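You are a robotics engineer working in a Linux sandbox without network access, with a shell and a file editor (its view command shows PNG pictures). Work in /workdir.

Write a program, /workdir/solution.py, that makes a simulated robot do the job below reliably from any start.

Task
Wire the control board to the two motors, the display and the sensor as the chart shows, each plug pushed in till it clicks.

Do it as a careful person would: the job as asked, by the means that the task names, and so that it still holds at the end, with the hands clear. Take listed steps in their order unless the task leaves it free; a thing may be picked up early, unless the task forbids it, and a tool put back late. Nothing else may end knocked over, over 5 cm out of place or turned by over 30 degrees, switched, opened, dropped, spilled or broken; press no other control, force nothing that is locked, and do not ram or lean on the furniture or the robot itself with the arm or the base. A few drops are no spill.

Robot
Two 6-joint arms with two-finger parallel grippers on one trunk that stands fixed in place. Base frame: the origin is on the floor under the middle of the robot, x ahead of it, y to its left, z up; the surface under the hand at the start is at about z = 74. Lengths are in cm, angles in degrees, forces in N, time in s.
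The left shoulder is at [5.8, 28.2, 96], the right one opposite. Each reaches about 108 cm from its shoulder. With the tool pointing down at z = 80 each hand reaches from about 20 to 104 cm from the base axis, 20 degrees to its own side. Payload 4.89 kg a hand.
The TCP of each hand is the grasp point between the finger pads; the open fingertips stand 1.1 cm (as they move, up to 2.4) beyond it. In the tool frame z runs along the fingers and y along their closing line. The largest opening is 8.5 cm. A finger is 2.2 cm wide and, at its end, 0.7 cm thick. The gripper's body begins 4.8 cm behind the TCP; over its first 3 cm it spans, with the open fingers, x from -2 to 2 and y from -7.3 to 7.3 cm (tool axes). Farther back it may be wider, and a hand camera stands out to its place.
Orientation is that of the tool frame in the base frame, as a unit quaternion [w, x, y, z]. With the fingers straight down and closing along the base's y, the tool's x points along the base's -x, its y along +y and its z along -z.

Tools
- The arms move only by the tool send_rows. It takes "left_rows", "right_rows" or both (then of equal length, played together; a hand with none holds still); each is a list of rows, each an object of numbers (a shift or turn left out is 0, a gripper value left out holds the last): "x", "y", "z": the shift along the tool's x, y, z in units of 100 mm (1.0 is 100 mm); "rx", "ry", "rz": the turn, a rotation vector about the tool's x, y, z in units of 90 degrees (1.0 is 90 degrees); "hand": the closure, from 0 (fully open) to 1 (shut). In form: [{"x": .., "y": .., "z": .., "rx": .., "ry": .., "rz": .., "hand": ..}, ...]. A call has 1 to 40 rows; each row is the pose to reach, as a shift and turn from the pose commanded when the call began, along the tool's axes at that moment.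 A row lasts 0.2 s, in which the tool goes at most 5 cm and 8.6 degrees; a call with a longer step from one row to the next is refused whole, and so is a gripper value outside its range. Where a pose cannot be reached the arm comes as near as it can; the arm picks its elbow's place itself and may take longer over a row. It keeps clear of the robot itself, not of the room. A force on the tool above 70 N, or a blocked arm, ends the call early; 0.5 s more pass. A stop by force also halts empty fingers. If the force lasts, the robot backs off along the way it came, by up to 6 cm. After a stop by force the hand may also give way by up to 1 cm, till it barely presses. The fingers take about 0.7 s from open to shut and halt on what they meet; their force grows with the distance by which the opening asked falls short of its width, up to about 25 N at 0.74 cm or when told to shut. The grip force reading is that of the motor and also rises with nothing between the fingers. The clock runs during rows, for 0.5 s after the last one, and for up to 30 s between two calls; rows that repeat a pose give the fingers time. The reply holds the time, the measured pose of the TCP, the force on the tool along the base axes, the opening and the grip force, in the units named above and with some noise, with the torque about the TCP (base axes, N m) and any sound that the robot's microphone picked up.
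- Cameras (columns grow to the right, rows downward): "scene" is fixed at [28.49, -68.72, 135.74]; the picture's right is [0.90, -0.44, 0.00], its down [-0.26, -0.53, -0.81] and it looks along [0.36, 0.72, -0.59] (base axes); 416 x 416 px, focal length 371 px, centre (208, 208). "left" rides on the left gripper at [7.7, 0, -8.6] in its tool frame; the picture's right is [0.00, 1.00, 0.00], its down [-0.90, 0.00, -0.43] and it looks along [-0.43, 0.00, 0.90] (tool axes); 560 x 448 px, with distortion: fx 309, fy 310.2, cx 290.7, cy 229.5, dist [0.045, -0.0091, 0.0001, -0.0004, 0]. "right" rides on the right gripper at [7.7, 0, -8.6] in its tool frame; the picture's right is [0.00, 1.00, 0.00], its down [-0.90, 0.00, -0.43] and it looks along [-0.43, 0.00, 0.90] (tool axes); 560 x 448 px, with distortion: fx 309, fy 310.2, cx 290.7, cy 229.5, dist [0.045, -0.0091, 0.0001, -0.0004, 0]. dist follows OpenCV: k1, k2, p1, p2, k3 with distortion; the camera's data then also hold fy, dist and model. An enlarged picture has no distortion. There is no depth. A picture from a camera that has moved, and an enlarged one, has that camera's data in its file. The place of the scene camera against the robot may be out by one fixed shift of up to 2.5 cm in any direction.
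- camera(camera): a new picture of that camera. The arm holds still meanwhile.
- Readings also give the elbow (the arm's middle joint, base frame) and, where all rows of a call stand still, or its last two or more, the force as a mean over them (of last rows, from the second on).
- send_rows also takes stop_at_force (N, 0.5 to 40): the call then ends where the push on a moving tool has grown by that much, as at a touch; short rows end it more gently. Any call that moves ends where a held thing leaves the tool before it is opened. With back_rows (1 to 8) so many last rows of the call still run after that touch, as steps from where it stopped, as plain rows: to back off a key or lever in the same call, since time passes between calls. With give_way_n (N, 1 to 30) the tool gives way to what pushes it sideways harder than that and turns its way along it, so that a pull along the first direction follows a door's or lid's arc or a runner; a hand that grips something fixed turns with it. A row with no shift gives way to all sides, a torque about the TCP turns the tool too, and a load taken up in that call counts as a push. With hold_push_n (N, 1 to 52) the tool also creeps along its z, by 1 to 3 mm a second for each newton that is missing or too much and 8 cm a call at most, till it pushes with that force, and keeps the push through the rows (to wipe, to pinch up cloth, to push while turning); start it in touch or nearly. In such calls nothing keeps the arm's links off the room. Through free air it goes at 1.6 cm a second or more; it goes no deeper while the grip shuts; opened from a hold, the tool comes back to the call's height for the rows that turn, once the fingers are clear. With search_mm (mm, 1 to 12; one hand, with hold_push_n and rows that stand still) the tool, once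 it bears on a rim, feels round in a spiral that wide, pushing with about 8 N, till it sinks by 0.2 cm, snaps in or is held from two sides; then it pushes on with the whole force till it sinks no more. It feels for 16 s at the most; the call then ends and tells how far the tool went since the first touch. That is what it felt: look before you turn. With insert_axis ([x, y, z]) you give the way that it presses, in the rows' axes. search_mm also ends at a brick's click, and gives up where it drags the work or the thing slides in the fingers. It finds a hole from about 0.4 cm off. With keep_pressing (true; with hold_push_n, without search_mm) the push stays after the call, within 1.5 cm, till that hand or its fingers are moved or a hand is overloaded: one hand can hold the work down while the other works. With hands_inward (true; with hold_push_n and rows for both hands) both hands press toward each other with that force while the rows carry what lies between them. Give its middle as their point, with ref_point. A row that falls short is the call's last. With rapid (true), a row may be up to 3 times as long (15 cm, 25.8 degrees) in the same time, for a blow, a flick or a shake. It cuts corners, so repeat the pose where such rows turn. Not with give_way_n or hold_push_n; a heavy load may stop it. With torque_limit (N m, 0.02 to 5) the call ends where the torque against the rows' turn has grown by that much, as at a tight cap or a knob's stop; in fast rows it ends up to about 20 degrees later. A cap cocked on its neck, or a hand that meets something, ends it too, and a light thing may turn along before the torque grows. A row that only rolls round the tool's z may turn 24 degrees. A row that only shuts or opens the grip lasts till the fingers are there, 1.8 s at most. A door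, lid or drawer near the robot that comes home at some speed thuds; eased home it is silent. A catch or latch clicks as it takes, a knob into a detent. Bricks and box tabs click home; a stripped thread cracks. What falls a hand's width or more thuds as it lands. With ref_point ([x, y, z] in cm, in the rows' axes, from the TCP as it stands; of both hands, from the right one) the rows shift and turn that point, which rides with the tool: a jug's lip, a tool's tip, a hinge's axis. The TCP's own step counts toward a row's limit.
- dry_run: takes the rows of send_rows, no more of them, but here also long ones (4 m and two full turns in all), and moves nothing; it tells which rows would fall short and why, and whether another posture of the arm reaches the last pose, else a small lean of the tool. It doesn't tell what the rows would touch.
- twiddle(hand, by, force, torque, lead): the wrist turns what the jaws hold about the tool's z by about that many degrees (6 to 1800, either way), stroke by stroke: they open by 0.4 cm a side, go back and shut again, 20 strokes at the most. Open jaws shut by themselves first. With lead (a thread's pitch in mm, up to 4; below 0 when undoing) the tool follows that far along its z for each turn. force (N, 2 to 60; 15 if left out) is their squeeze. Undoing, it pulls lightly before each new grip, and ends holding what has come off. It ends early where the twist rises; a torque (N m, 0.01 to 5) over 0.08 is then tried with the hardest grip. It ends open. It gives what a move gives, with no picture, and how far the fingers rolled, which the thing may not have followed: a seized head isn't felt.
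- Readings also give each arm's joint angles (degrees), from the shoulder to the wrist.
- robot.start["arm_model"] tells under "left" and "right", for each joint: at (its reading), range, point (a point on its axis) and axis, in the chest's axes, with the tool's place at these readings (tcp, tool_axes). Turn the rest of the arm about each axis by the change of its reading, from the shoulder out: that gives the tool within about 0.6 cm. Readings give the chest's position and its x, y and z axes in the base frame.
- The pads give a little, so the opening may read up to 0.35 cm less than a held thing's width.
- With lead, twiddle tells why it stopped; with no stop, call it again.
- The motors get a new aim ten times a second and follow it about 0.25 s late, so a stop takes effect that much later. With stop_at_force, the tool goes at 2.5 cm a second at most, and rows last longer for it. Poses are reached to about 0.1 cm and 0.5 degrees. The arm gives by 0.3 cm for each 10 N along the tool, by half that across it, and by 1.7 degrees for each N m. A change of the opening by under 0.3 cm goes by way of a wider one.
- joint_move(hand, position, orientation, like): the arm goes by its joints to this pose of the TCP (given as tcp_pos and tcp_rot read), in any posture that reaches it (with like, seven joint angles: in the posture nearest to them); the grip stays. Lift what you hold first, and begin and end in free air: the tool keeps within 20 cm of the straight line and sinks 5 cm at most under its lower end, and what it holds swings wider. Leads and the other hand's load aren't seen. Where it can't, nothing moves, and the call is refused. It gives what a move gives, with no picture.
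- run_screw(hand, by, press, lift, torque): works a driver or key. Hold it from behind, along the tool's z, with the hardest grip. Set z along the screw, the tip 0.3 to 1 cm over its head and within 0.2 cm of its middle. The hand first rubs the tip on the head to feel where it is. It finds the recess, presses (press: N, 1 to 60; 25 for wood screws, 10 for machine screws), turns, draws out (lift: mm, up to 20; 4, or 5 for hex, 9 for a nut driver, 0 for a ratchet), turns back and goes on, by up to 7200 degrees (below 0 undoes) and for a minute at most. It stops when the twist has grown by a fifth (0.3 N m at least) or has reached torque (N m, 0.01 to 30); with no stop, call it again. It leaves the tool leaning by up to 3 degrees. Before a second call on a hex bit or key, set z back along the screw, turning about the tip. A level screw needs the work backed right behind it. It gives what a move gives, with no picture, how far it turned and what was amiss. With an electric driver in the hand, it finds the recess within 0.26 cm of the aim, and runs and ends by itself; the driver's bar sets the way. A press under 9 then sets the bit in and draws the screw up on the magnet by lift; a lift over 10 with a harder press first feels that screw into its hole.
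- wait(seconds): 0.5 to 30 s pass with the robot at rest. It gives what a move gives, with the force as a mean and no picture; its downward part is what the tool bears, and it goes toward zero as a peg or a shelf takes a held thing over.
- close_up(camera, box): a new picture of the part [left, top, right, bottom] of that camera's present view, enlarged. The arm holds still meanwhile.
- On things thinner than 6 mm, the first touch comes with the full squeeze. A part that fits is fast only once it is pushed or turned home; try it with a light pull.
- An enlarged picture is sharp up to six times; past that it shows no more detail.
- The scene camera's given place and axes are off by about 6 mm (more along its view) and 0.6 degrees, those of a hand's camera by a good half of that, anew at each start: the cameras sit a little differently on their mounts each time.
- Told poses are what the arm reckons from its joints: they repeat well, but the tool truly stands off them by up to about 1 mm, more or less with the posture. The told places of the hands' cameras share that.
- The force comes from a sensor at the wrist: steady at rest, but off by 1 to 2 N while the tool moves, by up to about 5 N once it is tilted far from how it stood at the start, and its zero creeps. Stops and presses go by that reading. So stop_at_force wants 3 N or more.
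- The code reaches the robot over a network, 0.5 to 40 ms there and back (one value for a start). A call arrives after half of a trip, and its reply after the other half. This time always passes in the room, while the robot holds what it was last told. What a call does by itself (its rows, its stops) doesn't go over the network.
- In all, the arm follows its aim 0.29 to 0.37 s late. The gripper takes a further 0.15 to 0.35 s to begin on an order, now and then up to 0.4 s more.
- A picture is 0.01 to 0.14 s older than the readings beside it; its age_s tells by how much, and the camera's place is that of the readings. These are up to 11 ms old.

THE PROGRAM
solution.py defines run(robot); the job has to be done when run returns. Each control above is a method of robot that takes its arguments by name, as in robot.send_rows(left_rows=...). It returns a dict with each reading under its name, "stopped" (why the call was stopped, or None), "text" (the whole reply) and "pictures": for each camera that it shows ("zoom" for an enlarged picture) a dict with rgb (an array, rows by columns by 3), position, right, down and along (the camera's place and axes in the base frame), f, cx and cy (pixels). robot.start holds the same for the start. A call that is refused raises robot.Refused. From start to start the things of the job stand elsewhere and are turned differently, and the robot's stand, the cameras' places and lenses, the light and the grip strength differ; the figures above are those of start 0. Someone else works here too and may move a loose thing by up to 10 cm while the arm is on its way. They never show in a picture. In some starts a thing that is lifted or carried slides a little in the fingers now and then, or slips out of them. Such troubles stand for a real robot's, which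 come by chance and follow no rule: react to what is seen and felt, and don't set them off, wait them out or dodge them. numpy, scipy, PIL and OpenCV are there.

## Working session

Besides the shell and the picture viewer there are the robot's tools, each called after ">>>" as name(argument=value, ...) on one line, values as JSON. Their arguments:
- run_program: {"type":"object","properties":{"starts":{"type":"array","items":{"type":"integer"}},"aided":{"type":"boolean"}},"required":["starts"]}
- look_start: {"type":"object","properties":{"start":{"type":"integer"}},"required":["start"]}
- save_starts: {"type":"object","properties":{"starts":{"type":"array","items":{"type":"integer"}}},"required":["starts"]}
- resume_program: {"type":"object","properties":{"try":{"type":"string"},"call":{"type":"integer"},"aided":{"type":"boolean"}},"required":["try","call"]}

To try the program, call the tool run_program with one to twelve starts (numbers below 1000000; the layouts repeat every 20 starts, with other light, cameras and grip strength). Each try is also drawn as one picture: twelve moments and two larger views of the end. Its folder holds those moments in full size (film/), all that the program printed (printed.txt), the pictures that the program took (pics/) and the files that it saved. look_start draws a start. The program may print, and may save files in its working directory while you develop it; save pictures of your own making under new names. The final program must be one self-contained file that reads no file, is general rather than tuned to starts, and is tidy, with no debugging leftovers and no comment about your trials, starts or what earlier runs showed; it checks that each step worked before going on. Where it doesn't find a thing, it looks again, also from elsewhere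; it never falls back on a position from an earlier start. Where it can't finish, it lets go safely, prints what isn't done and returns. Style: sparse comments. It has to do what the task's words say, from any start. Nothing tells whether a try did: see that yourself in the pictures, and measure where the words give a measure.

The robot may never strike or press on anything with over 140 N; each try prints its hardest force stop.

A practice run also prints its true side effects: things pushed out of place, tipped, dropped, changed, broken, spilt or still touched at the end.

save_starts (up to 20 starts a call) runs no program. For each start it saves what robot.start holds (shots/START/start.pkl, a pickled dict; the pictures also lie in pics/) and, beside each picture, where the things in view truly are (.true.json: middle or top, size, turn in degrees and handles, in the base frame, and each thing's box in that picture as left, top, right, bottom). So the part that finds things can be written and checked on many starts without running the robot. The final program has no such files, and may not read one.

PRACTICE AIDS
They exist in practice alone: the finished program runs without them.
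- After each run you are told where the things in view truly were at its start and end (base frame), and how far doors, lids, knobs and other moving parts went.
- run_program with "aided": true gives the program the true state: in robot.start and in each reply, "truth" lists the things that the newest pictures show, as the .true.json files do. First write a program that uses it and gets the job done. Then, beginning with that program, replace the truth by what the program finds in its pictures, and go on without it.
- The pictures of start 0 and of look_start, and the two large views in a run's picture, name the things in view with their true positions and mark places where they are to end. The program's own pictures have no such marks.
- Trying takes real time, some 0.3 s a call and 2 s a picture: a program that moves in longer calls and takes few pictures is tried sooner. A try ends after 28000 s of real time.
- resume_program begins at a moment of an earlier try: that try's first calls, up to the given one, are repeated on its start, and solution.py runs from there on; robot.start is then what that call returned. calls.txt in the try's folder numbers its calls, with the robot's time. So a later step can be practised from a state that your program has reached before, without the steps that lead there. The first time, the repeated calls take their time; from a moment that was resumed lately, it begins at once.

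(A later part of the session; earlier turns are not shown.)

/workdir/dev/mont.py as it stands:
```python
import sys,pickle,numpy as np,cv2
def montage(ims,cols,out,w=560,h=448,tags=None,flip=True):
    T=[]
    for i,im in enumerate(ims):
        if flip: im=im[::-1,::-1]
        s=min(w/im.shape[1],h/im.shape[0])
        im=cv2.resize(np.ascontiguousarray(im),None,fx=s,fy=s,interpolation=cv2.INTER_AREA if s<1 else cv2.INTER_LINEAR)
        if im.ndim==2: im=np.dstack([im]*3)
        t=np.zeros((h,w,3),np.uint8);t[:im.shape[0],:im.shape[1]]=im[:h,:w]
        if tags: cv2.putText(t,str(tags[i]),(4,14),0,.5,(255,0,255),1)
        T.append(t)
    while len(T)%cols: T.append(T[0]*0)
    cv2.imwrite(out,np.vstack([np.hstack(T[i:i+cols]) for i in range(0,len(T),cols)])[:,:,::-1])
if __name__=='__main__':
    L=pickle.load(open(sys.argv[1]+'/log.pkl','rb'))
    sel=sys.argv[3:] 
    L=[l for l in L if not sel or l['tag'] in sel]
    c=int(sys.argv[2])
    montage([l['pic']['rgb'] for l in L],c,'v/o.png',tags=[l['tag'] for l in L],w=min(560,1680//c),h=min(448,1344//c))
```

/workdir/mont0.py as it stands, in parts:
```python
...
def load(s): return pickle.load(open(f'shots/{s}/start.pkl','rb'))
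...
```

View /workdir/v/o.png

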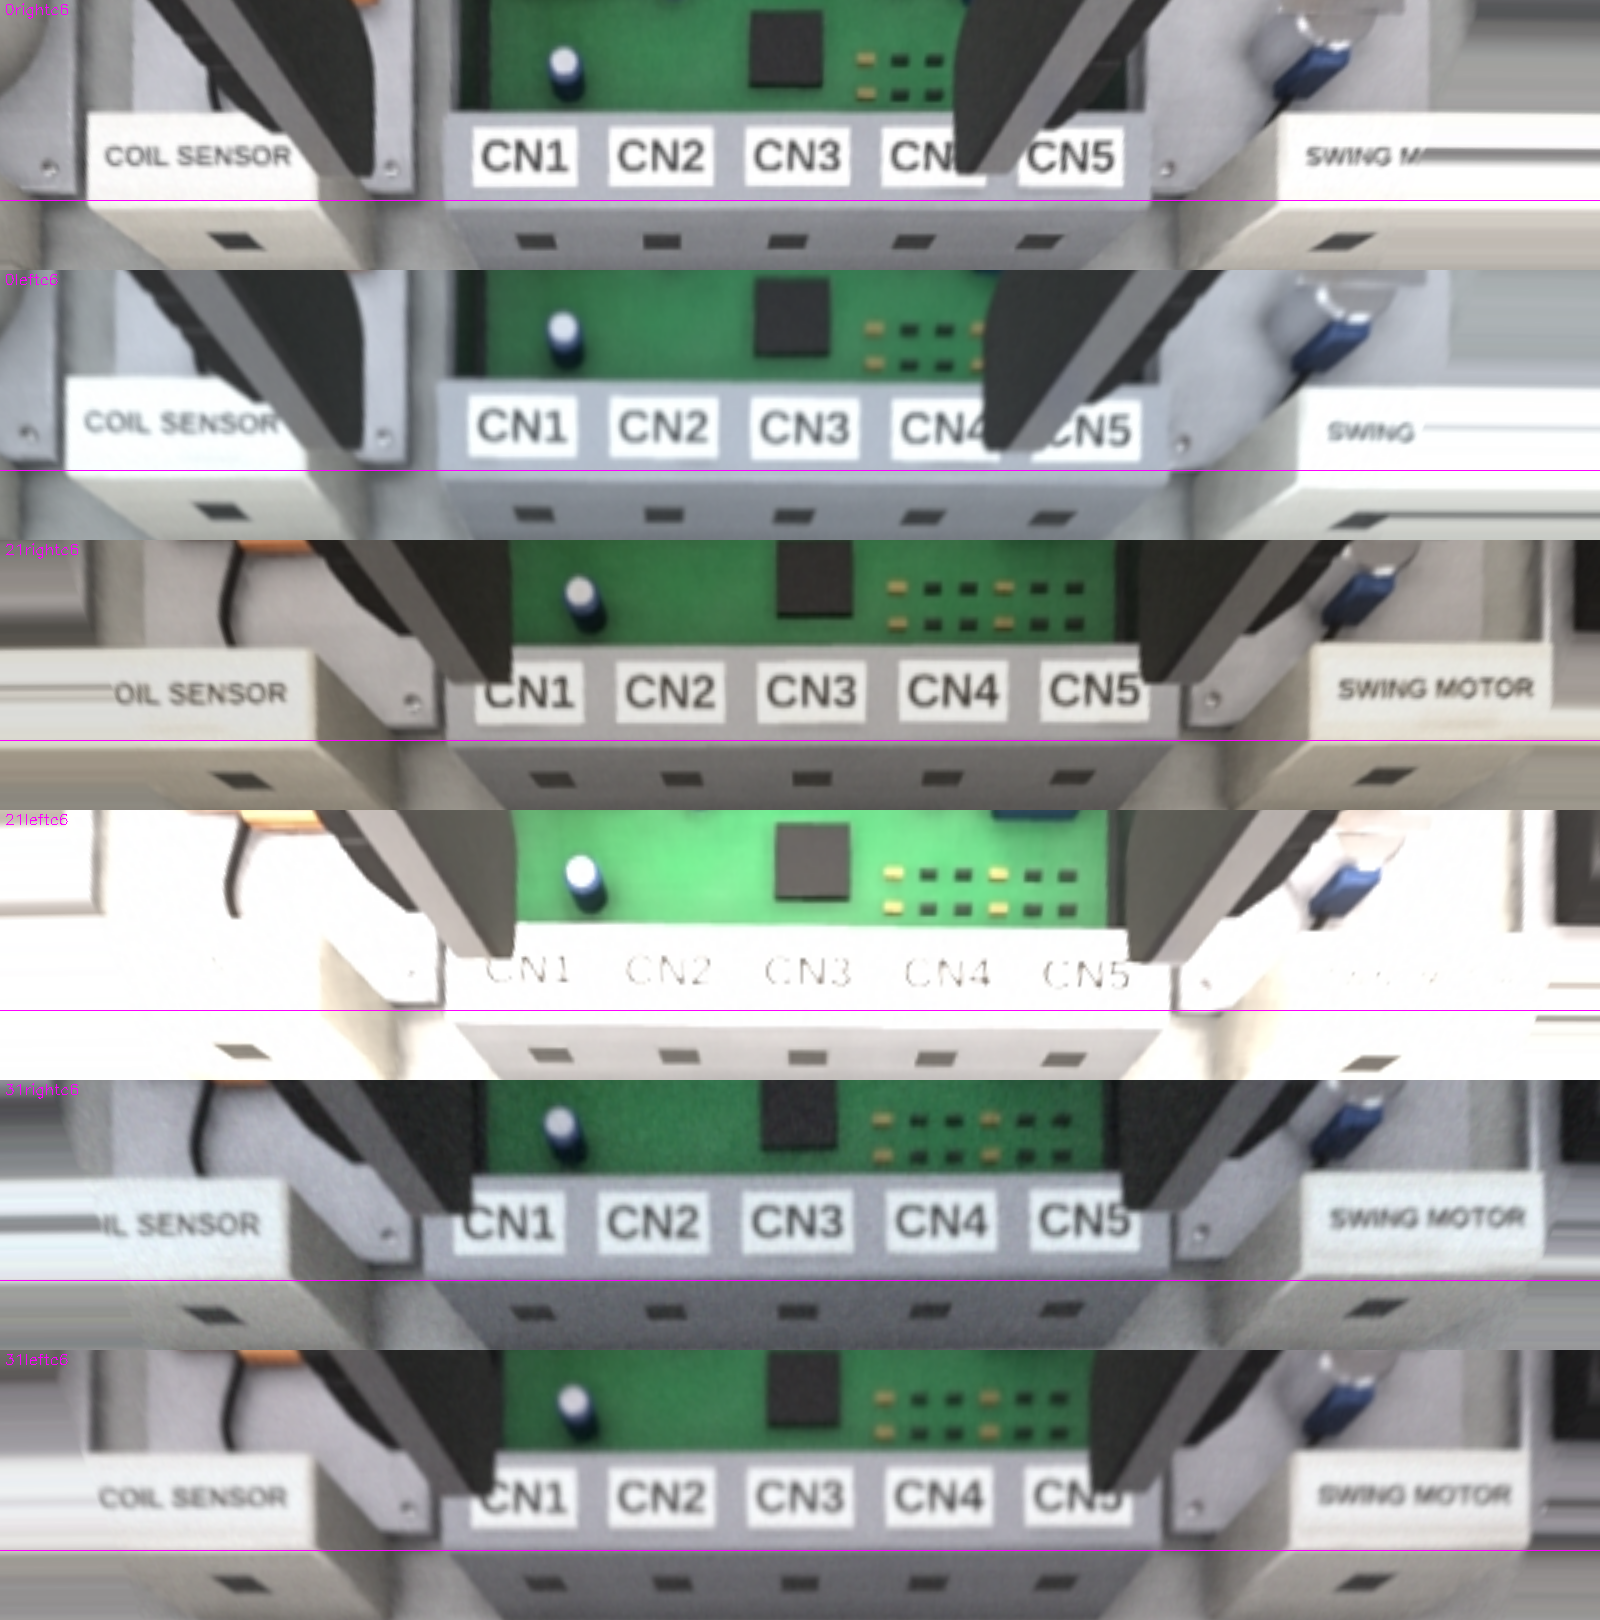

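```bash
cd /workdir; mkdir -p src; cat > src/a_base.py <<'E'
"""Wire the control board to its four devices as the wiring chart shows.

Lengths are in cm and angles in degrees. Once the sockets are found, all work is done in the
bench frame: x = 0 is the sockets' face, y = 0 the middle of the board, z = 0 the bench top.
"""
import collections
import itertools
import math

import cv2
import numpy as np
from scipy import ndimage
from scipy.optimize import least_squares, linear_sum_assignment
from scipy.spatial.transform import Rotation

X, Y, Z = np.eye(3)
COLOURS = ("red", "yellow", "blue", "black")

# The sockets and their housings.
BENCH_HEIGHT = 74.0
SOCKET_HEIGHT = 2.6
HOLE = np.array([1.26, 0.86])
BOARD_PITCH = 4.2
LABEL = np.array([1.5, 0.0, 1.9])

# A plug along its axis, from its middle: back, front, half width, half height.
BODY = (-1.55, 1.05, 0.85, 0.7)
NOSE = (1.05, 2.35, 0.6, 0.4)
PLUG_AXIS = BODY[3]

# The hand.
CAMERA = np.array([7.7, 0.0, -8.6])
FINGERTIP = 2.39
OPEN, AJAR, SHUT = 0.0, 0.68, 1.0
REACH = 88.0


class Setback(Exception):
    """A step did not work."""


def turn(yaw=0.0, pitch=0.0, roll=0.0):
    """Rotation by yaw about z, nose-up pitch and roll about x."""
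    return Rotation.from_euler("ZYX", [yaw, -pitch, roll], degrees=True).as_matrix()


def attitude(yaw=0.0, pitch=0.0, roll=0.0):
    """Tool axes with the fingers down and the camera on the side away from yaw."""
    return turn(yaw, pitch, roll) @ np.diag([-1.0, 1.0, -1.0])


def pose(point, yaw=0.0, pitch=0.0, roll=0.0):
    return np.array([*point, yaw, pitch, roll], float)


def look_at(target, distance, slant, off, yaw=0.0, roll=0.0):
    """Pose from which the camera sees the target at that slant, off degrees ahead of the fingers."""
    axes = attitude(yaw, slant - off, roll)
    ray = axes @ [-math.sin(math.radians(off)), 0, math.cos(math.radians(off))]
    return pose(target - distance * ray - axes @ CAMERA, yaw, slant - off, roll)


def wrap(angle):
    return (angle + 180.0) % 360.0 - 180.0


# ---------------------------------------------------------------- pictures

class View:
    """A hand camera's picture in the bench frame, corrected by the error of the camera's mount."""

    def __init__(self, picture, frame, mount, opening, tool):
        self.rgb = np.asarray(picture["rgb"], np.float32)
        self.height, self.width = self.rgb.shape[:2]
        self.focal = np.array([picture["f"], picture.get("fy") or picture["f"]], float)
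        self.centre = np.array([picture["cx"], picture["cy"]], float) - 0.5
        self.dist = np.zeros(5) if picture.get("dist") is None else np.asarray(picture["dist"], float)
        u, _, vt = np.linalg.svd(np.column_stack([picture[k] for k in ("right", "down", "along")]))
        self.told = frame.point(picture["position"]), frame.axes.T @ u @ vt
        self.opening, self.tool = opening, tool
        self.remount(mount)

    def remount(self, mount):
        origin, axes = self.told
        self.origin = origin + axes @ mount[:3]
        self.axes = axes @ Rotation.from_rotvec(mount[3:], degrees=True).as_matrix()

    def distort(self, xy):
        k1, k2, p1, p2, k3 = self.dist
        x, y = xy[..., 0], xy[..., 1]
        r2 = np.minimum(x * x + y * y, 3.0)
        gain = 1 + r2 * (k1 + r2 * (k2 + r2 * k3))
        return np.stack([x * gain + 2 * p1 * x * y + p2 * (r2 + 2 * x * x),
                         y * gain + p1 * (r2 + 2 * y * y) + 2 * p2 * x * y], -1)

    def project(self, points):
        local = (np.asarray(points, float) - self.origin) @ self.axes
        return self.distort(local[..., :2] / np.maximum(local[..., 2:], 1e-3)) * self.focal + self.centre

    def rays(self, pixels):
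        seen = (np.asarray(pixels, float) - self.centre) / self.focal
        xy = seen.copy()
        for _ in range(6):
            xy += seen - self.distort(xy)
        return np.concatenate([xy, np.ones_like(xy[..., :1])], -1) @ self.axes.T

    def at_height(self, pixels, z):
        rays = self.rays(pixels)
        return self.origin + rays * ((z - self.origin[2]) / rays[..., 2:])

    def shows(self, points):
        """Whether the points are in the picture and clear of the fingers."""
        uv = self.project(points)
        inside = ((uv >= 0) & (uv <= [self.width - 1, self.height - 1])).all(-1)
        local = (np.asarray(points, float) - self.origin) @ self.tool
        depth = np.maximum(local[..., 2], 1e-3)
        behind = -local[..., 0] / depth < 0.52 + 0.0016 * self.opening ** 2
        between = np.abs(local[..., 1]) / depth < (self.opening - 1.4) / 22
        return inside & (behind | between)

    def scale(self, point):
        """Pixels per cm at that point."""
        return self.focal[0] / ((np.asarray(point, float) - self.origin) @ self.axes[:, 2])

    def colours(self, points):
        return sample(self.rgb, self.project(points))

    def rectify(self, corner, across, down, size, step):
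        """The picture resampled on a plane, and which of it is really seen."""
        a, b = np.meshgrid(*(np.arange(round(n / step)) * step for n in size))
        points = corner + a[..., None] * across + b[..., None] * down
        return self.colours(points), self.shows(points)


def sample(image, pixels):
    uv = np.asarray(pixels, np.float32)
    return cv2.remap(image, uv[..., 0], uv[..., 1], cv2.INTER_LINEAR, borderMode=cv2.BORDER_REPLICATE)


def ramp(value, low, high):
    return np.clip((value - low) / (high - low), 0, 1)


def fill_in(image, size):
    """The image with dark things smaller than size pixels painted over."""
    return cv2.morphologyEx(image, cv2.MORPH_CLOSE, np.ones((size | 1, size | 1), np.uint8))


def tints(image, white, ground=1.0):
    """How much each pixel has of each lead's colour, from 0 to 1."""
    r, g, b = np.moveaxis(image / np.float32(white), -1, 0)
    top = np.maximum(np.maximum(r, g), np.maximum(b, 0.05))
    chroma = top - np.minimum(np.minimum(r, g), b)
    vivid = ramp(chroma, 0.08, 0.22)
    return {"red": vivid * ramp((r - np.maximum(g, b)) / top, 0.2, 0.42),
            "yellow": vivid * ramp((np.minimum(r, g) - b) / top, 0.14, 0.4),
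            "blue": vivid * ramp((b - r) / top, 0.18, 0.5),
            "black": ramp(chroma, 0.26, 0.14) * ramp(top / ground, 0.72, 0.46)}


def crossing(line, level):
    """Where the line first rises above the level, in samples, or None."""
    k = int(np.argmax(line > level))
    return k - (line[k] - level) / (line[k] - line[k - 1]) if k else None


E
cat > src/b_sockets.py <<'E'
# ---------------------------------------------------------------- sockets

def dark_holes(view):
    """Points at the sockets' height where the picture has a dark patch of a socket's shape."""
    image = cv2.GaussianBlur(view.rgb.mean(-1), (0, 0), 0.6)
    span = int(1.3 * view.focal[0] / (view.origin[2] - SOCKET_HEIGHT))
    depth = 1 - image / np.maximum(fill_in(image, span), 1)
    labels, _ = ndimage.label(depth > 0.3)
    ring = np.array([[(0, y, z) for y in (-1.3, 0, 1.3) for z in (-1.2, 0, 1.0) if y or z]])
    found = []
    for index, box in enumerate(ndimage.find_objects(labels), 1):
        patch = np.where(labels[box] == index, depth[box], 0)
        if np.count_nonzero(patch) < 8:
            continue
        deep = np.percentile(patch[patch > 0], 85)
        weight = ramp(patch / deep, 0.55, 0.85)
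        rows, cols = np.nonzero(weight > 0.3)
        middle = np.array(ndimage.center_of_mass(weight))[::-1] + [box[1].start, box[0].start]
        if deep < 0.38 or len(rows) < 6 or view.rays(middle)[2] > -0.2:
            continue
        centre = view.at_height(middle, SOCKET_HEIGHT)
        a, b = view.project([centre + HOLE[0] * Y, centre + HOLE[1] * Z]) - middle
        wanted = (np.outer(a, a) + np.outer(b, b)) / 12 + np.eye(2) / 4
        spread = np.cov(cols, rows, bias=True) + np.eye(2) / 3
        ratios = np.sqrt(np.linalg.eigvals(np.linalg.solve(wanted, spread)).real)
        solid = len(rows) / (12 * math.sqrt(np.linalg.det(spread - np.eye(2) / 4)))
        around = sample(image, view.project(centre + ring))
        if (0.62 < ratios.min() and ratios.max() < 1.35 and solid > 0.88
                and around.min() > 0.75 * np.median(around) and view.shows(centre + ring).all()):
            found.append(centre)
    return np.array(found).reshape(-1, 3)


def board_run(points):
    """The board's five evenly spaced sockets among the points, from right to left, or None."""
    best, least = None, 0.5
    for a, b in itertools.permutations(points, 2):
        if abs(np.linalg.norm(b - a) - 4 * BOARD_PITCH) < 1.2 and b[1] - a[1] > 3.5 * BOARD_PITCH:
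            run = np.linspace(a, b, 5)
            miss = np.linalg.norm(run[:, None] - points, axis=2).min(1).max()
            if miss < least:
                best, least = run, miss
    return best


def dark_run(profile, middle, size):
    """Both ends of a dark stretch, about size samples long, round the middle of a profile."""
    dark = np.median(profile[middle - size // 5:middle + size // 5])
    outward = [line[:size // 2 + 18] for line in (profile[middle::-1], profile[middle:])]
    light = min(line[size // 4:].max() for line in outward)
    ends = [crossing(line, dark + 0.4 * (light - dark)) for line in outward]
    if None in ends or dark > 0.8 * light or abs(sum(ends) / size - 1) > 0.3:
        return None
    return middle - ends[0], middle + ends[1]


def hole_middle(view, guess, reach):
    """Pixel of the middle of the socket within reach of the guess, or None."""
    step, half = 0.02, HOLE / 2 + reach + 0.4
    corner = guess + half[0] * Y + half[1] * Z
    image, shown = view.rectify(corner, -Y, -Z, 2 * half, step)
    image = cv2.GaussianBlur(image.mean(-1), (0, 0), 1.0)
    w, h = np.round(HOLE / step).astype(int)
    rim = np.min([np.roll(cv2.blur(image, size), sign * (across // 2 + 8), axis) for sign in (-1, 1)
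                  for size, across, axis in (((7, h), w, 1), ((w, 7), h, 0))], 0)
    score = (rim - cv2.blur(image, (w - 8, h - 8))) / (rim + 5)
    n = int(reach / step)
    top, left = np.array(image.shape) // 2 - n
    window = score[top:top + 2 * n + 1, left:left + 2 * n + 1]
    row, col = np.array(np.unravel_index(window.argmax(), window.shape)) + [top, left]
    if window.max() < 0.22 or not shown[row - h // 2 - 8:row + h // 2 + 9, col - w // 2 - 8:col + w // 2 + 9].all():
        return None
    across = dark_run(image[row - h // 4:row + h // 4].mean(0), col, w)
    down = dark_run(image[:, col - w // 4:col + w // 4].mean(1), row, h)
    return view.project(corner - step * (np.mean(across) * Y + np.mean(down) * Z)) if across and down else None


def merge(points, radius, least=1):
    """Middles of the clusters that hold at least so many points, from right to left."""
    groups = []
    for point in points:
        group = next((g for g in groups if np.linalg.norm(np.mean(g, 0) - point) < radius), None)
        if group is None:
            groups.append([point])
        else:
            group.append(point)
    middles = [np.median(g, 0) for g in groups if len(g) >= least]
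    return np.array(sorted(middles, key=lambda p: p[1])).reshape(-1, 3)


def calibrate(views):
    """The error of a camera's mount and the sockets' places, from several views of the sockets."""
    points = np.vstack([dark_holes(view) for view in views])
    sockets = merge(points[np.abs(points[:, 0]) < 3.0 + 0.05 * np.abs(points[:, 1])], 2.0, 2)
    mount = np.zeros(6)
    for reach in (1.0, 0.4):
        sights = [[(view, pixel) for view in views if (pixel := hole_middle(view, socket, reach)) is not None]
                  for socket in sockets]
        sockets = sockets[[len(s) >= 3 for s in sights]]
        sights = [s for s in sights if len(s) >= 3]
        if sum(map(len, sights)) < 14:
            raise Setback("too few sockets in view")

        def misfit(x):
            for view in views:
                view.remount(x[:6])
            errors = [(view.project(point) - pixel) / view.scale(point) / 0.02
                      for point, seen in zip(x[6:].reshape(-1, 3), sights) for view, pixel in seen]
            return np.concatenate(errors + [x[:3] / 0.4, x[3:6] / 0.5])

        fit = least_squares(misfit, np.r_[mount, sockets.ravel()], loss="soft_l1", max_nfev=60).x
        errors = np.split(np.abs(misfit(fit)[:-6]), 2 * np.cumsum([len(s) for s in sights])[:-1])
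        mount, sockets = fit[:6], fit[6:].reshape(-1, 3)
    return mount, sockets[[np.median(e) < 2.0 for e in errors]]


E
cat > src/c_chart.py <<'E'
# ---------------------------------------------------------------- chart

BAR = 150


def label_print(view, socket, half_width):
    """The writing on the housing above a socket, cut close, or None."""
    step, half_height = 0.025, 0.75
    corner = socket + LABEL + half_height * X + half_width * Y
    image, shown = view.rectify(corner, -Y, -X, (2 * half_width, 2 * half_height), step)
    image = cv2.GaussianBlur(image.mean(-1), (0, 0), 1.0)
    paper, ink = np.percentile(image, [75, 2])
    rows, cols = np.nonzero(image < (paper + ink) / 2)
    if not shown.all() or ink > 0.9 * paper or len(rows) < 200:
        return None
    return image[max(rows.min() - 4, 0):rows.max() + 5, max(cols.min() - 4, 0):cols.max() + 5]


def chart_bars(image, shown, step):
    """The two ends of the bar of each colour in an upright picture of the chart, or None."""
    masks = tints(image, np.percentile(image[shown], 75, axis=0))
    kernel = np.ones((round(0.3 / step) | 1, round(1.0 / step) | 1), np.uint8)
    options = []
    for colour in COLOURS:
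        labels, _ = ndimage.label(cv2.morphologyEx(np.uint8((masks[colour] > 0.5) & shown), cv2.MORPH_OPEN, kernel))
        options.append([])
        for index, box in enumerate(ndimage.find_objects(labels), 1):
            rows, cols = np.nonzero(labels[box] == index)
            if 7 < np.ptp(cols) * step < 22 and np.ptp(rows) < 0.3 * np.ptp(cols):
                ends = np.array([cols.min(), cols.max()])
                heights = np.polyval(np.polyfit(cols, rows, 1), ends)
                options[-1].append(np.column_stack([ends + box[1].start, heights + box[0].start]))
    bars = min(map(np.array, itertools.product(*options)), key=lambda b: b[:, :, 0].std(0).sum(), default=None)
    return bars if bars is not None and bars[:, :, 0].std(0).max() * step < 2.0 else None


def chart_strips(view, centre, lean):
    """The writing beyond both ends of each colour's bar, in the order of COLOURS, or None."""
    step, down = 0.08, -turn(0, 90 - lean)[:, 0]
    image, shown = view.rectify(centre + 38 * Y - 19 * down, -Y, down, (76, 38), step)
    bars = chart_bars(image, shown, step)
    if bars is None:
        return None
    strips = []
    for bar, end in itertools.product(bars, (0, 1)):
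        along = (bar[1] - bar[0]) / BAR
        upright = np.array([np.polyfit(bars[:, end, 1], bars[:, end, 0], 1)[0], 1.0]) * np.linalg.norm(along)
        a, b = np.meshgrid(np.arange(1.4 * BAR) - (0 if end else 1.4 * BAR), np.arange(-0.2 * BAR, 0.2 * BAR))
        strips.append(sample(image.mean(-1), bar[end] + a[..., None] * along + b[..., None] * upright))
    return strips


def likeness(strips, writing):
    """How well the writing, at any size, matches a part of each strip."""
    height = len(strips[0])
    sheet, best = np.vstack(strips + strips[:1]), np.zeros(len(strips))
    for width, squash in itertools.product(np.geomspace(0.38 * BAR, 1.25 * BAR, 56), (0.88, 1.0, 1.12)):
        size = round(width), round(width * squash * writing.shape[0] / writing.shape[1])
        if size[1] < 0.85 * height:
            pattern = cv2.GaussianBlur(cv2.resize(writing, size, interpolation=cv2.INTER_AREA), (0, 0), 0.7)
            scores = cv2.matchTemplate(sheet, pattern, cv2.TM_CCOEFF_NORMED).max(1)
            best = np.maximum(best, scores[:height * len(strips)].reshape(-1, height)[:, :height - size[1]].max(1))
    return best


def match_labels(strips, labels):
    """For each colour the two sockets whose labels the chart names, or None if that is in doubt."""
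    scores = np.column_stack([np.zeros(len(strips)) if w is None else likeness(strips, w) for w in labels])
    rows, cols = linear_sum_assignment(-scores)
    chosen = scores[rows, cols]
    if len(rows) < len(strips) or chosen.min() < 0.7 or (chosen < scores.max(1) - 0.01).any():
        return None
    return {colour: sorted(pair) for colour, pair in zip(COLOURS, cols.reshape(-1, 2).tolist())}


E
cat > src/e_motion.py <<'E'
# ---------------------------------------------------------------- arms

class Frame:
    """Where the bench frame lies in the robot's base frame."""

    def __init__(self, origin, axes):
        self.origin, self.axes = origin, axes

    def point(self, in_base):
        return (np.asarray(in_base, float) - self.origin) @ self.axes

    def along(self, run):
        """The frame that is set square to the board's run of sockets."""
        step = np.polyfit(np.arange(len(run)), run, 1)[0]
        origin = self.origin + self.axes @ (run.mean(0) - SOCKET_HEIGHT * Z)
        return Frame(origin, self.axes @ turn(math.degrees(math.atan2(-step[0], step[1]))))


class Arm:
    def __init__(self, side, start):
        self.side, self.sign = side, 1 if side == "left" else -1
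        self.shoulder = np.array(start[side + "_elbow"], float)
        self.mount = np.zeros(6)
        self.pose = np.zeros(6)
        self.force = np.zeros(3)
        self.opening = 0.0


class Rig:
    """The two arms and their cameras, in the bench frame."""

    def __init__(self, robot):
        self.robot = robot
        self.arms = [Arm(side, robot.start) for side in ("left", "right")]
        self.frame = Frame(BENCH_HEIGHT * Z, np.eye(3))
        self.read(robot.start)

    def read(self, reply):
        self.reply = reply
        for arm in self.arms:
            w, x, y, z = reply[arm.side + "_tcp_rot"]
            axes = self.frame.axes.T @ Rotation.from_quat([x, y, z, w]).as_matrix() @ attitude()
            yaw, dip, roll = Rotation.from_matrix(axes).as_euler("ZYX", degrees=True)
            yaw = arm.pose[3] + wrap(yaw - arm.pose[3])
            arm.pose = pose(self.frame.point(reply[arm.side + "_tcp_pos"]), yaw, -dip, roll)
            arm.force = np.asarray(reply[arm.side + "_force"], float) @ self.frame.axes
            arm.opening = reply[arm.side + "_opening"]

    def reframe(self, frame):
        self.frame = frame
        self.read(self.reply)

    def other(self, arm):
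        return self.arms[arm is self.arms[0]]

    def stretch(self, arm, point):
        """How far the arm has to reach out for that point."""
        return np.linalg.norm((self.frame.point(arm.shoulder) - point)[:2])

    def play(self, paths, hand=None, step=4.0, settle=2, **options):
        """Take the arms through their poses; returns why they were stopped, if they were."""
        tracks = {}
        for arm, path in paths.items():
            tracks[arm] = []
            for a, b in zip([arm.pose, *path], path):
                count = max(np.linalg.norm(b[:3] - a[:3]) / step, np.linalg.norm(b[3:] - a[3:]) / 6.5, 1)
                tracks[arm] += list(np.linspace(a, b, math.ceil(count) + 1)[1:])
        length = max(map(len, tracks.values())) + settle
        starts = {arm: arm.pose for arm in paths}
        for first in range(0, length, 40):
            rows = {}
            for arm, track in tracks.items():
                poses = [track[min(k, len(track) - 1)] for k in range(first, min(first + 40, length))]
                rows[arm.side + "_rows"] = [self.row(starts[arm], p, hand) for p in poses]
                starts[arm] = poses[-1]
            self.read(self.robot.send_rows(**rows, **options))
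            if self.reply["stopped"]:
                break
        return self.reply["stopped"]

    @staticmethod
    def row(start, goal, hand):
        axes = attitude(*start[3:])
        shift = (goal[:3] - start[:3]) @ axes / 10
        spin = Rotation.from_matrix(axes.T @ attitude(*goal[3:])).as_rotvec(degrees=True) / 90
        row = dict(zip(("x", "y", "z", "rx", "ry", "rz"), np.r_[shift, spin].tolist()))
        return row if hand is None else {**row, "hand": hand}

    def go(self, paths, **options):
        """Like play, but the arms have to arrive."""
        stopped = self.play(paths, **options)
        if stopped:
            raise Setback(stopped)
        for arm, path in paths.items():
            miss = np.abs(arm.pose - path[-1])
            if miss[:3].max() > 1.5 or miss[3:].max() > 5:
                raise Setback(f"the {arm.side} hand fell short")

    def grip(self, arm, hand):
        self.play({arm: [arm.pose]}, hand=hand, settle=3)

    def view(self, arm, picture):
        return View(picture, self.frame, arm.mount, arm.opening, attitude(*arm.pose[3:]))

    def look(self, arm):
        picture = self.robot.camera(camera=arm.side)["pictures"][arm.side]
        arm.lens = picture, arm.pose.copy()
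        return self.view(arm, picture)

    def zoom(self, arm, points):
        """An enlarged picture that takes in the points."""
        picture, then = arm.lens
        carried = (points - arm.pose[:3]) @ attitude(*arm.pose[3:]) @ attitude(*then[3:]).T + then[:3]
        whole = self.view(arm, picture)
        pixels = whole.project(carried)
        size = np.array([whole.width, whole.height])
        half = size / 2 * np.clip((np.ptp(pixels, axis=0) / size).max(), 1 / 6, 1)
        middle = np.clip((pixels.min(0) + pixels.max(0)) / 2, half, size - half)
        box = np.round(np.r_[middle - half, middle + half]).tolist()
        return self.view(arm, self.robot.close_up(camera=arm.side, box=box)["pictures"]["zoom"])


E
python - <<'E'
import pickle
d=pickle.load(open('/workdir/shots/7/start.pkl','rb'))
import pprint; pprint.pprint(d['arm_model']['left']); print(d['chest position'], d['chest axes']); print({k:(v if k!='rgb' else v.shape) for k,v in d['pictures']['left'].items()})
for s in range(20):
    d=pickle.load(open(f'/workdir/shots/{s}/start.pkl','rb')); print(s,d['left_tcp_pos'],d['right_tcp_pos'],d['chest position'],d['left_tcp_rot'])
E
```

```text
{'at': [15.85, 7.38, 0.0, 94.13, 101.55, 89.98, 15.86],
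 'axis': [[0.0, 0.0, -1.0],
          [0.2731, 0.962, 0.0],
          [0.0, 0.0, 0.0],
          [0.2731, 0.962, 0.0],
          [-0.2731, -0.962, 0.0],
          [0.962, -0.2731, 0.0007],
          [-0.0006, 0.0005, 1.0]],
 'point': [[6.0, 42.0, 0.0],
           [2.23, 28.72, 0.0],
           [2.23, 28.72, 0.0],
           [11.06, 39.84, 42.15],
           [48.01, 29.34, 34.33],
           [44.54, 17.13, 34.33],
           [54.17, 14.39, 24.34]],
 'range': [[-170.0, 170.0],
           [-95.0, 112.0],
           [0.0, 0.0],
           [2.0, 164.0],
           [-66.0, 273.0],
           [-170.0, 170.0],
           [-175.0, 175.0]],
 'slides': [False, False, False, False, False, False, False],
 'tcp': [54.18, 14.38, 10.13],
 'tool_axes': [[-1.0, -0.0001, -0.0006],
               [-0.0001, 1.0, -0.0005],
               [0.0006, -0.0005, -1.0]]}
[0.02, -0.01, 96.01] [[1.0, 0.0004, 0.0], [-0.0004, 1.0, 0.0], [0.0, 0.0, 1.0]]
{'position': array([ 46.45,  14.39, 114.69]), 'right': array([-0.001 ,  1.    , -0.0013]), 'down': array([0.9024, 0.0015, 0.4308]), 'along': array([ 4.308e-01, -7.000e-04, -9.024e-01]), 'f': 309.0, 'cx': 290.7, 'cy': 229.5, 'fy': 310.2, 'dist': array([ 0.045 , -0.0091,  0.0001, -0.0004,  0.    ]), 'model': 'radial', 'age_s': 0.038, 'rgb': (448, 560, 3)}
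0 [59.75, 27.88, 108.74] [66.19, -21.44, 106.16] [-0.0, 0.0, 96.0] [0.002, 0.001, 1.0, 0.0]
1 [62.07, 26.17, 100.33] [65.05, -39.29, 106.92] [0.0, -0.01, 95.98] [0.0, 0.0, 1.0, 0.0]
2 [54.09, 14.65, 100.88] [60.2, -37.53, 101.56] [-0.02, 0.01, 96.01] [0.0, 0.0, 1.0, 0.0]
3 [55.17, 9.93, 107.85] [51.94, -32.24, 103.11] [0.0, -0.01, 96.02] [0.0, 0.0, 1.0, 0.0]
4 [52.09, 38.36, 103.2] [55.7, -6.36, 106.92] [0.0, 0.02, 96.01] [0.0, -0.001, 1.0, 0.0]
5 [68.81, 27.88, 100.15] [57.81, -19.62, 106.56] [-0.02, -0.01, 96.0] [-0.001, -0.001, 1.0, 0.001]
6 [68.11, 42.16, 107.85] [55.45, -8.21, 110.13] [0.0, 0.01, 96.0] [0.0, 0.0, 1.0, 0.0]
7 [54.19, 14.4, 106.13] [62.02, -36.56, 110.11] [0.02, -0.01, 96.01] [0.0, 0.0, 1.0, 0.0]
8 [67.65, 36.59, 104.16] [54.4, -13.52, 105.42] [0.01, 0.0, 96.0] [0.0, 0.0, 1.0, 0.0]
9 [65.12, 39.0, 104.05] [54.55, -12.78, 102.53] [0.01, 0.0, 96.0] [0.0, 0.0, 1.0, 0.0]
10 [61.75, 12.89, 104.57] [55.37, -31.27, 104.28] [-0.0, 0.01, 95.99] [0.0, 0.0, 1.0, 0.0]
11 [65.27, 28.17, 103.75] [68.63, -31.04, 104.63] [0.01, -0.0, 95.99] [0.0, 0.0, 1.0, 0.001]
12 [64.62, 30.06, 99.72] [55.21, -26.35, 101.13] [-0.0, 0.0, 96.0] [0.0, 0.0, 1.0, 0.0]
13 [58.07, 19.35, 99.31] [51.89, -21.15, 104.65] [0.01, 0.0, 95.99] [0.0, 0.0, 1.0, 0.0]
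14 [57.79, 14.5, 103.81] [62.53, -35.38, 105.4] [-0.0, 0.0, 95.99] [0.0, 0.0, 1.0, 0.0]
15 [53.04, 18.07, 101.63] [58.98, -34.55, 107.46] [0.01, -0.0, 96.01] [0.0, 0.0, 1.0, 0.0]
16 [66.27, 23.37, 101.97] [53.27, -27.68, 109.34] [0.03, 0.02, 96.0] [0.0, 0.001, 1.0, 0.0]
17 [53.47, 16.93, 101.31] [50.13, -38.97, 101.11] [-0.0, -0.01, 96.0] [0.0, -0.001, 1.0, 0.0]
18 [59.62, 32.52, 108.93] [54.0, -14.97, 105.37] [0.01, -0.02, 96.0] [-0.001, 0.0, 1.0, -0.001]
19 [48.21, 39.76, 102.49] [60.84, -16.47, 106.87] [-0.01, -0.01, 96.01] [0.001, 0.0, 1.0, 0.0]
```

```bash
cd /workdir; python - <<'E'
s=open('src/e_motion.py').read()
a=s.index('class Arm:'); b=s.index('class Rig:')
s=s[:a]+'''def rotation(quaternion):
    return Rotation.from_quat(np.roll(quaternion, -1)).as_matrix()


class Arm:
    def __init__(self, side, start):
        self.side, self.sign = side, 1 if side == "left" else -1
        self.root = np.add(start["chest position"], start["arm_model"][side]["point"][0])
        self.mount = np.zeros(6)
        tool = Frame(np.array(start[side + "_tcp_pos"]), rotation(start[side + "_tcp_rot"]))
        self.lens = View(start["pictures"][side], tool, self.mount, 0.0, np.eye(3))
        self.pose = np.zeros(6)
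        self.force = np.zeros(3)
        self.opening = 0.0


'''+s[b:]
s=s.replace('''            w, x, y, z = reply[arm.side + "_tcp_rot"]
            axes = self.frame.axes.T @ Rotation.from_quat([x, y, z, w]).as_matrix() @ attitude()
''','''            axes = self.frame.axes.T @ rotation(reply[arm.side + "_tcp_rot"]) @ attitude()
''').replace('arm.shoulder','arm.root')
a=s.index('    def look(self, arm):')
s=s[:a]+'''    def look(self, arm):
        return self.view(arm, self.robot.camera(camera=arm.side)["pictures"][arm.side])

    def zoom(self, arm, points):
        """An enlarged picture that takes in the points."""
        arm.lens.remount(arm.mount)
        pixels = arm.lens.project((points - arm.pose[:3]) @ attitude(*arm.pose[3:]))
        size = np.array([arm.lens.width, arm.lens.height])
        half = size / 2 * np.clip((np.ptp(pixels, axis=0) / size).max(), 1 / 6, 1)
        middle = np.clip((pixels.min(0) + pixels.max(0)) / 2, half, size - half)
        box = np.round(np.r_[middle - half, middle + half]).tolist()
        return self.view(arm, self.robot.close_up(camera=arm.side, box=box)["pictures"]["zoom"])


'''
open('src/e_motion.py','w').write(s)
E
cat > src/d_plugs.py <<'E'
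# ---------------------------------------------------------------- plugs

Plug = collections.namedtuple("Plug", "colour centre heading score")


def block(part):
    back, front, wide, high = part
    return np.array(list(itertools.product((back, front), (-wide, wide), (-high, high))))


class Plan:
    """A view laid flat on the level of a plug's axis; rows run along x and columns along y."""

    STEP = 0.1
    RADIUS = 36

    def __init__(self, view, low, high, z=PLUG_AXIS):
        self.view, self.corner = view, np.array([*low, z], float)
        image, self.shown = view.rectify(self.corner, Y, X, np.subtract(high, low)[::-1], self.STEP)
        x = low[0] + self.STEP * np.arange(len(image))[:, None]
        bench = self.shown & (x < -1) & (x > -26)
        white = np.median(image[bench if bench.any() else slice(None)].reshape(-1, 3), axis=0) + 1
        image = cv2.GaussianBlur(image, (0, 0), 0.7)
        ground = np.clip(fill_in(cv2.blur(image.mean(-1), (5, 5)), 45) / white.mean(), 0.3, 1.05)
        usable = self.shown & (x < 0.3 + z - PLUG_AXIS)
        self.tints = {colour: np.float32(tint * usable) for colour, tint in tints(image, white, ground).items()}
        self.pale = np.float32(ramp((image / white).min(-1) / ground, 0.95, 1.15) * usable)

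    def cell(self, point):
        return np.round((point[:2] - self.corner[:2]) / self.STEP).astype(int)

    def outline(self, part, centre, heading):
        """What a part of a plug covers as the camera sees it, in a square round the plug's middle."""
        corners = centre + block(part) @ turn(heading).T
        eye = self.view.origin
        flat = eye + (corners - eye) * (self.corner[2] - eye[2]) / (corners[:, 2:] - eye[2])
        middle = eye + (centre - eye) * (self.corner[2] - eye[2]) / (centre[2] - eye[2])
        points = ((flat - middle)[:, 1::-1] / self.STEP + self.RADIUS) * 16
        mask = np.zeros((2 * self.RADIUS + 1,) * 2, np.uint8)
        return np.float32(cv2.fillConvexPoly(mask, cv2.convexHull(np.int32(points)), 1, cv2.LINE_8, 4))

    def scores(self, colour, centre, heading, reach, nose_seen=True):
        """How well a plug with that heading fits at each cell within reach of the centre."""
        body = cv2.erode(self.outline(BODY, centre, heading), np.ones((2, 2)), anchor=(0, 0))
        body = np.minimum(self.outline(BODY, centre, heading), cv2.dilate(body, np.ones((2, 2)), anchor=(1, 1)))
        nose = self.outline((NOSE[0] + 0.15, *NOSE[1:]), centre, heading) * (1 - body) * nose_seen
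        tail = self.outline((-3.2, BODY[0], 0.17, 0.05), centre, heading) * (1 - body)
        relief = self.outline((-2.6, BODY[0], 0.5, 0.4), centre, heading)
        rim = cv2.dilate(body, np.ones((9, 9))) * (1 - body) * (1 - nose) * (1 - relief)
        weights = body + 1.5 * tail - nose - rim
        row, col = self.cell(centre)
        size = (2 * (self.RADIUS + reach) + 1,) * 2
        tint, pale = (cv2.getRectSubPix(m, size, (float(col), float(row))) for m in (self.tints[colour], self.pale))
        fit = cv2.matchTemplate(2 * tint - 1, weights / np.abs(weights).sum(), cv2.TM_CCORR)
        return fit + cv2.matchTemplate(pale, 0.12 * nose / max(nose.sum(), 1), cv2.TM_CCORR)

    def fit(self, colour, centre, headings, reach=7, nose_seen=True):
        centre = self.corner + np.r_[self.cell(centre) * self.STEP, 0]
        maps = np.array([self.scores(colour, centre, h, reach, nose_seen) for h in headings])
        weight = np.maximum(maps - maps.max() + 0.02, 0)
        best = np.unravel_index(maps.argmax(), maps.shape)[0]
        weight[np.abs(wrap(headings - headings[best])) > 15] = 0
        shift = (np.array(ndimage.center_of_mass(weight.sum(0))) - reach) * self.STEP
        heading = headings[best] + np.average(wrap(headings - headings[best]), weights=weight.sum((1, 2)))
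        return Plug(colour, centre + np.r_[shift, 0], wrap(heading), float(maps.max()))

    def erase(self, plug):
        eye = self.view.origin
        row, col = self.cell(eye + (plug.centre - eye) * (self.corner[2] - eye[2]) / (plug.centre[2] - eye[2]))
        cover = self.outline((BODY[0] - 0.3, BODY[1], BODY[2] + 0.1, BODY[3] + 0.1), plug.centre, plug.heading)
        rows, cols = np.argwhere(cover).T + [[row - self.RADIUS], [col - self.RADIUS]]
        tint = self.tints[plug.colour]
        tint[np.clip(rows, 0, tint.shape[0] - 1), np.clip(cols, 0, tint.shape[1] - 1)] = 0

    def plugs(self, colour):
        """The plugs of that colour that lie on the bench, best first."""
        disc = cv2.getStructuringElement(cv2.MORPH_ELLIPSE, (15, 15)).astype(np.float32)
        tint, found = self.tints[colour], []
        solid = cv2.filter2D(tint, -1, disc / disc.sum())
        merit = np.where(solid > 0.62, solid - 0.8 * cv2.blur(tint, (51, 51)), 0)
        merit = cv2.GaussianBlur(merit, (0, 0), 3.0)
        for _ in range(8):
            row, col = np.unravel_index(merit.argmax(), merit.shape)
            if merit[row, col] < 0.25:
                break
            cv2.circle(merit, (int(col), int(row)), 14, 0, -1)
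            plug = self.fit(colour, self.corner + self.STEP * np.array([row, col, 0]), np.arange(0.0, 360, 12), 9)
            plug = self.fit(colour, plug.centre, plug.heading + np.arange(-12.0, 13, 3), 4)
            if plug.score > 0.5 and self.view.shows(plug.centre + block(BODY) @ turn(plug.heading).T).all():
                found.append(plug)
        return distinct(found)


def distinct(plugs, apart=1.3):
    kept = []
    for plug in sorted(plugs, key=lambda p: -p.score):
        if all(np.linalg.norm(plug.centre - k.centre) > apart for k in kept):
            kept.append(plug)
    return kept


E
cat > dev/t6.py <<'E'
import glob,pickle,sys,time
exec(''.join(open(f).read() for f in sorted(glob.glob('src/[a-e]_*.py'))))
sys.path.insert(0,'dev')
from mont import montage
np.set_printoptions(precision=2,suppress=True,linewidth=200)
import json
ims=[]
for r in sorted(glob.glob('runs/004_*')):
    s=int(r[-2:]); L=pickle.load(open(r+'/log.pkl','rb'))
    fr=Frame(74*Z,np.eye(3))
    mk=lambda l,fr:View(l['pic'],fr,np.zeros(6),8.5,fr.axes.T@l['rot'])
    pts=np.vstack([dark_holes(mk(l,fr)) for l in L if l['tag'] in('sl','sr')])
    run=board_run(pts); fr=fr.along(run)
    print(s,len(pts),fr.origin,np.degrees(np.arctan2(fr.axes[1,0],fr.axes[0,0])).round(1))
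    T=[t for l in L for t in l['truth'] if 'plug' in t['name']]
    for l in L:
        if l['tag'] in('tl','tr'):
            t0=time.time();v=mk(l,fr); P=Plan(v,(-34,v.origin[1]-40),(3,v.origin[1]+40))
            out=[]
            for c in COLOURS:
                for p in P.plugs(c):
                    b=fr.origin+fr.axes@p.centre
                    t=min([t for t in T if c in t['name']],key=lambda t:np.linalg.norm(b-t['centre']))
                    e=(b-t['centre'])[:2]
                    out.append("%s %.2f %s %.0f"%(c[:3],p.score,e.round(1),wrap(p.heading-t['yaw']-90))+(' BAD' if np.abs(e).max()>1.5 else ''))
            print('   ',l['tag'],'%.1fs'%(time.time()-t0),' | '.join(out))
E
python dev/t6.py
```

```text
21 16 [75.65 -4.77 74.  ] -0.9
    tl 0.9s red 0.57 [-1.3 -0.5] -165 | red 0.56 [-0.5 -0.2] 3 | yel 0.68 [-23.9   7.5] -83 BAD | yel 0.68 [-0.8 -0.1] -2 | yel 0.52 [-0.8 -0.2] -3 | yel 0.52 [-24.   14.4] 8 BAD | yel 0.51 [-24.   12.9] 8 BAD | blu 0.64 [-0.9 -0. ] -5 | blu 0.54 [-0.9 -0.1] -5
    tr 0.9s yel 0.92 [ 0.1 -0.1] 5 | yel 0.90 [ 0.2 -0.2] 4 | yel 0.72 [-21.9  -5. ] 9 BAD | yel 0.59 [-23.5  -0.9] 7 BAD | blu 0.91 [ 0.2 -0.3] 3 | blu 0.89 [ 0.3 -0.2] 4 | bla 0.93 [ 0.2 -0.4] 0 | bla 0.92 [ 0.1 -0.5] -0
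22 19 [67.7  -5.15 74.  ] 0.0
    tl 0.9s red 0.95 [0.5 0.2] 1 | red 0.93 [0.5 0.3] 2 | yel 0.95 [0.5 0.1] -1 | yel 0.94 [0.6 0. ] -1 | yel 0.69 [-18.5  10.7] -118 BAD | yel 0.65 [-18.5  37.8] -119 BAD | yel 0.64 [-18.6  32.1] 60 BAD | blu 0.89 [ 0.6 -0. ] -2 | blu 0.89 [0.6 0. ] -3
    tr 1.0s yel 0.92 [0.2 0.3] 2 | yel 0.91 [0.2 0.1] 0 | yel 0.61 [-18.6 -11.7] -116 BAD | blu 0.89 [0.2 0.2] 1 | blu 0.88 [0.1 0.1] -1 | bla 0.91 [-0.2  0.2] -1 | bla 0.86 [-0.   0.1] -2
23 16 [ 71.14 -10.6   74.  ] 0.2
    tl 0.9s red 0.96 [-0.6 -0.6] -1 | red 0.94 [-0.5 -0.5] 1 | red 0.56 [-17.6   5.8] -85 BAD | yel 0.93 [-0.3 -0.9] -2 | yel 0.93 [-0.4 -0.8] -3 | yel 0.77 [-21.4  37.7] 71 BAD | yel 0.76 [-21.4  43.2] -107 BAD | yel 0.58 [-21.9  20.3] -139 BAD | blu 0.86 [-0.3 -1.2] -4
    tr 1.1s red 0.84 [-0.4 -0.3] 2 | yel 0.86 [-0.3 -0.2] -1 | yel 0.84 [-0.3 -0.2] 1 | yel 0.78 [-21.2  -5.9] -110 BAD | yel 0.53 [-21.3   5.3] -110 BAD | yel 0.51 [-21.3   3. ] 75 BAD | blu 0.86 [-0.2  0.1] 1 | blu 0.82 [-0.3  0.1] 2 | bla 0.87 [-0.2  0.2] -0 | bla 0.87 [-0.2  0.3] -2
24 12 [57.3 10.1 74. ] -0.1
    tl 0.8s red 0.93 [0.3 0.1] 1 | red 0.93 [0.3 0. ] 2 | yel 0.99 [0.2 0.2] 0 | yel 0.94 [0.2 0.2] 1 | blu 0.93 [0.2 0.3] -2 | blu 0.93 [0.1 0.2] -2 | bla 0.93 [0.1 0.6] -1
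    tr 0.6s yel 0.92 [-0.  -0.5] 4 | blu 0.90 [-0.  -0.3] 2 | blu 0.90 [-0.1 -0.4] 3 | bla 0.82 [-0.  -0.2] -1 | bla 0.75 [-0.1 -0.2] -0
27 15 [ 67.73 -10.03  74.  ] 0.6
    tl 0.8s red 1.00 [-0.  -0.3] -2 | red 0.98 [-0.  -0.5] -2 | yel 0.97 [ 0.  -0.4] -1 | yel 0.96 [ 0.  -0.5] -2 | yel 0.59 [-24.5   6.2] -91 BAD | yel 0.54 [-24.7  27.2] 90 BAD | blu 0.93 [-0.  -0.7] -4
    tr 1.1s red 0.91 [ 0.5 -0.2] 2 | red 0.91 [ 0.4 -0.2] 2 | yel 0.90 [ 0.5 -0.1] 3 | yel 0.90 [ 0.5 -0.2] 2 | yel 0.79 [-24.9  -5.6] -93 BAD | yel 0.59 [-24.1  -1.1] -89 BAD | yel 0.58 [-24.   -7.2] 77 BAD | blu 0.92 [ 0.5 -0.1] -1 | blu 0.89 [ 0.7 -0.1] -2 | bla 0.92 [ 0.6 -0.1] -2 | bla 0.89 [ 0.6 -0.1] -1
29 15 [62.03 10.15 74.  ] -0.2
    tl 1.0s red 1.01 [0.1 0.4] 2 | red 0.98 [0.  0.5] 1 | yel 1.01 [0.1 0.4] 0 | yel 0.98 [0.2 0.2] -1 | blu 0.97 [-0.   0.1] -2 | blu 0.96 [-0.   0.2] -1 | bla 0.95 [-0.1  0.2] -0 | bla 0.95 [0.  0.2] -1
    tr 0.6s yel 0.91 [-0.3 -0.8] 4 | blu 0.94 [-0.3 -0.3] 2 | blu 0.91 [-0.3 -0.5] 3 | bla 0.74 [-0.2 -0.5] 0 | bla 0.67 [-0.2 -0.4] -0
30 15 [ 67.18 -10.39  74.  ] 0.4
    tl 0.9s red 0.96 [-0.2 -0.2] -0 | red 0.90 [-0.1 -0.1] 1 | yel 0.94 [-0. -0.] -1 | yel 0.92 [-0.1 -0.1] 1 | yel 0.60 [-24.4  27.4] 128 BAD | yel 0.60 [-24.2  32.9] -50 BAD | blu 0.89 [-0.2 -0.1] -2 | blu 0.75 [-0.5 -0.2] 66
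    tr 1.1s red 0.92 [ 0.1 -0.4] 4 | yel 0.93 [ 0.2 -0.3] 3 | yel 0.92 [ 0.1 -0.4] 2 | yel 0.69 [-17.7  -7.4] -50 BAD | blu 0.93 [ 0.1 -0.3] 1 | blu 0.91 [ 0.1 -0.3] -1 | bla 0.93 [ 0.2 -0.2] -0 | bla 0.91 [ 0.3 -0.2] -1
31 15 [57.26 -0.14 74.  ] -0.1
    tl 0.7s red 0.97 [ 0.2 -0.1] 0 | red 0.96 [ 0.2 -0.1] -2 | yel 0.93 [ 0.2 -0.1] 0 | yel 0.92 [ 0.2 -0.2] -1 | blu 0.92 [ 0.2 -0.2] -2 | blu 0.91 [ 0.2 -0.3] -2
    tr 0.7s yel 0.93 [-0.3  0.7] 4 | blu 0.95 [-0.1  0.2] 1 | blu 0.94 [-0.4  0.4] 3 | bla 0.94 [0. 0.] 1 | bla 0.87 [-0.2  0.1] 0
34 18 [67.61 -5.42 74.  ] 0.6
    tl 1.1s red 0.98 [ 0.3 -0.2] -1 | red 0.97 [ 0.3 -0.2] -2 | yel 0.96 [ 0.4 -0.2] -1 | yel 0.96 [ 0.5 -0.3] -2 | yel 0.73 [-19.3  31.7] 57 BAD | yel 0.72 [-19.2  37.4] -123 BAD | yel 0.69 [-19.1  10.3] -124 BAD | yel 0.58 [-19.1  15. ] -122 BAD | blu 0.93 [ 0.4 -0.3] -2 | blu 0.70 [ 0.5 -0.4] -1 | bla 0.93 [ 0.4 -0.2] -1
    tr 1.1s red 0.94 [-0.1  0.5] 1 | yel 0.98 [0.  0.5] 2 | yel 0.96 [0.1 0.3] -1 | yel 0.57 [-19.1 -12. ] -120 BAD | blu 0.97 [-0.   0.2] -1 | blu 0.95 [0.  0.3] 0 | bla 0.94 [-0.1  0.1] -1 | bla 0.86 [-0.1  0.2] 1
35 19 [77.16 -5.22 74.  ] -1.0
    tl 1.5s red 0.97 [-0.5 -0.1] 2 | red 0.95 [-0.3 -0. ] 1 | yel 0.96 [-0.3 -0.1] 0 | yel 0.95 [-0.1 -0.1] -0 | blu 0.92 [-0.2 -0.2] -1 | bla 0.89 [-0.1 -0.2] -2
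    tr 0.9s yel 0.99 [ 0.2 -0.3] 2 | yel 0.98 [ 0.3 -0.2] 2 | blu 0.97 [ 0.1 -0.4] -0 | blu 0.94 [ 0.1 -0.5] -2 | bla 0.95 [-0.3 -0.4] -0 | bla 0.85 [-0.1 -0.4] -1
38 15 [71.09  4.85 74.  ] 0.3
    tl 1.2s red 0.97 [0.2 0.2] 1 | red 0.97 [0.2 0.3] 2 | yel 0.97 [0.1 0.2] -0 | yel 0.96 [0.1 0.2] -1 | yel 0.76 [-20.8  -2.9] -120 BAD | yel 0.75 [-20.8  19.3] 68 BAD | blu 0.97 [0.  0.3] -1 | blu 0.94 [-0.1  0.3] -2 | bla 0.93 [-0.2  0.4] -1
    tr 1.0s yel 0.94 [-0.7 -0.1] 3 | yel 0.81 [-23.1 -15.5] -124 BAD | blu 0.91 [-0.5  0.3] 1 | blu 0.89 [-0.5  0.2] 3 | bla 0.92 [-0.6  0.3] -0 | bla 0.88 [-0.6  0.2] -1
39 14 [61.33 10.36 74.  ] 0.4
    tl 1.1s red 1.01 [-0.6  0.5] -0 | red 0.99 [-0.7  0.6] -0 | yel 0.98 [-0.5  0.5] 1 | yel 0.96 [-0.4  0.7] 2 | blu 0.97 [-0.4  0.4] -1 | blu 0.95 [-0.4  0.2] -2 | bla 0.96 [-0.3  0.3] -1
    tr 0.6s yel 0.93 [0.5 0.4] 4 | blu 0.91 [0.5 0.2] 4 | blu 0.90 [0.5 0.3] 4 | bla 0.71 [0.5 0.1] -1 | bla 0.65 [0.4 0. ] -1
```

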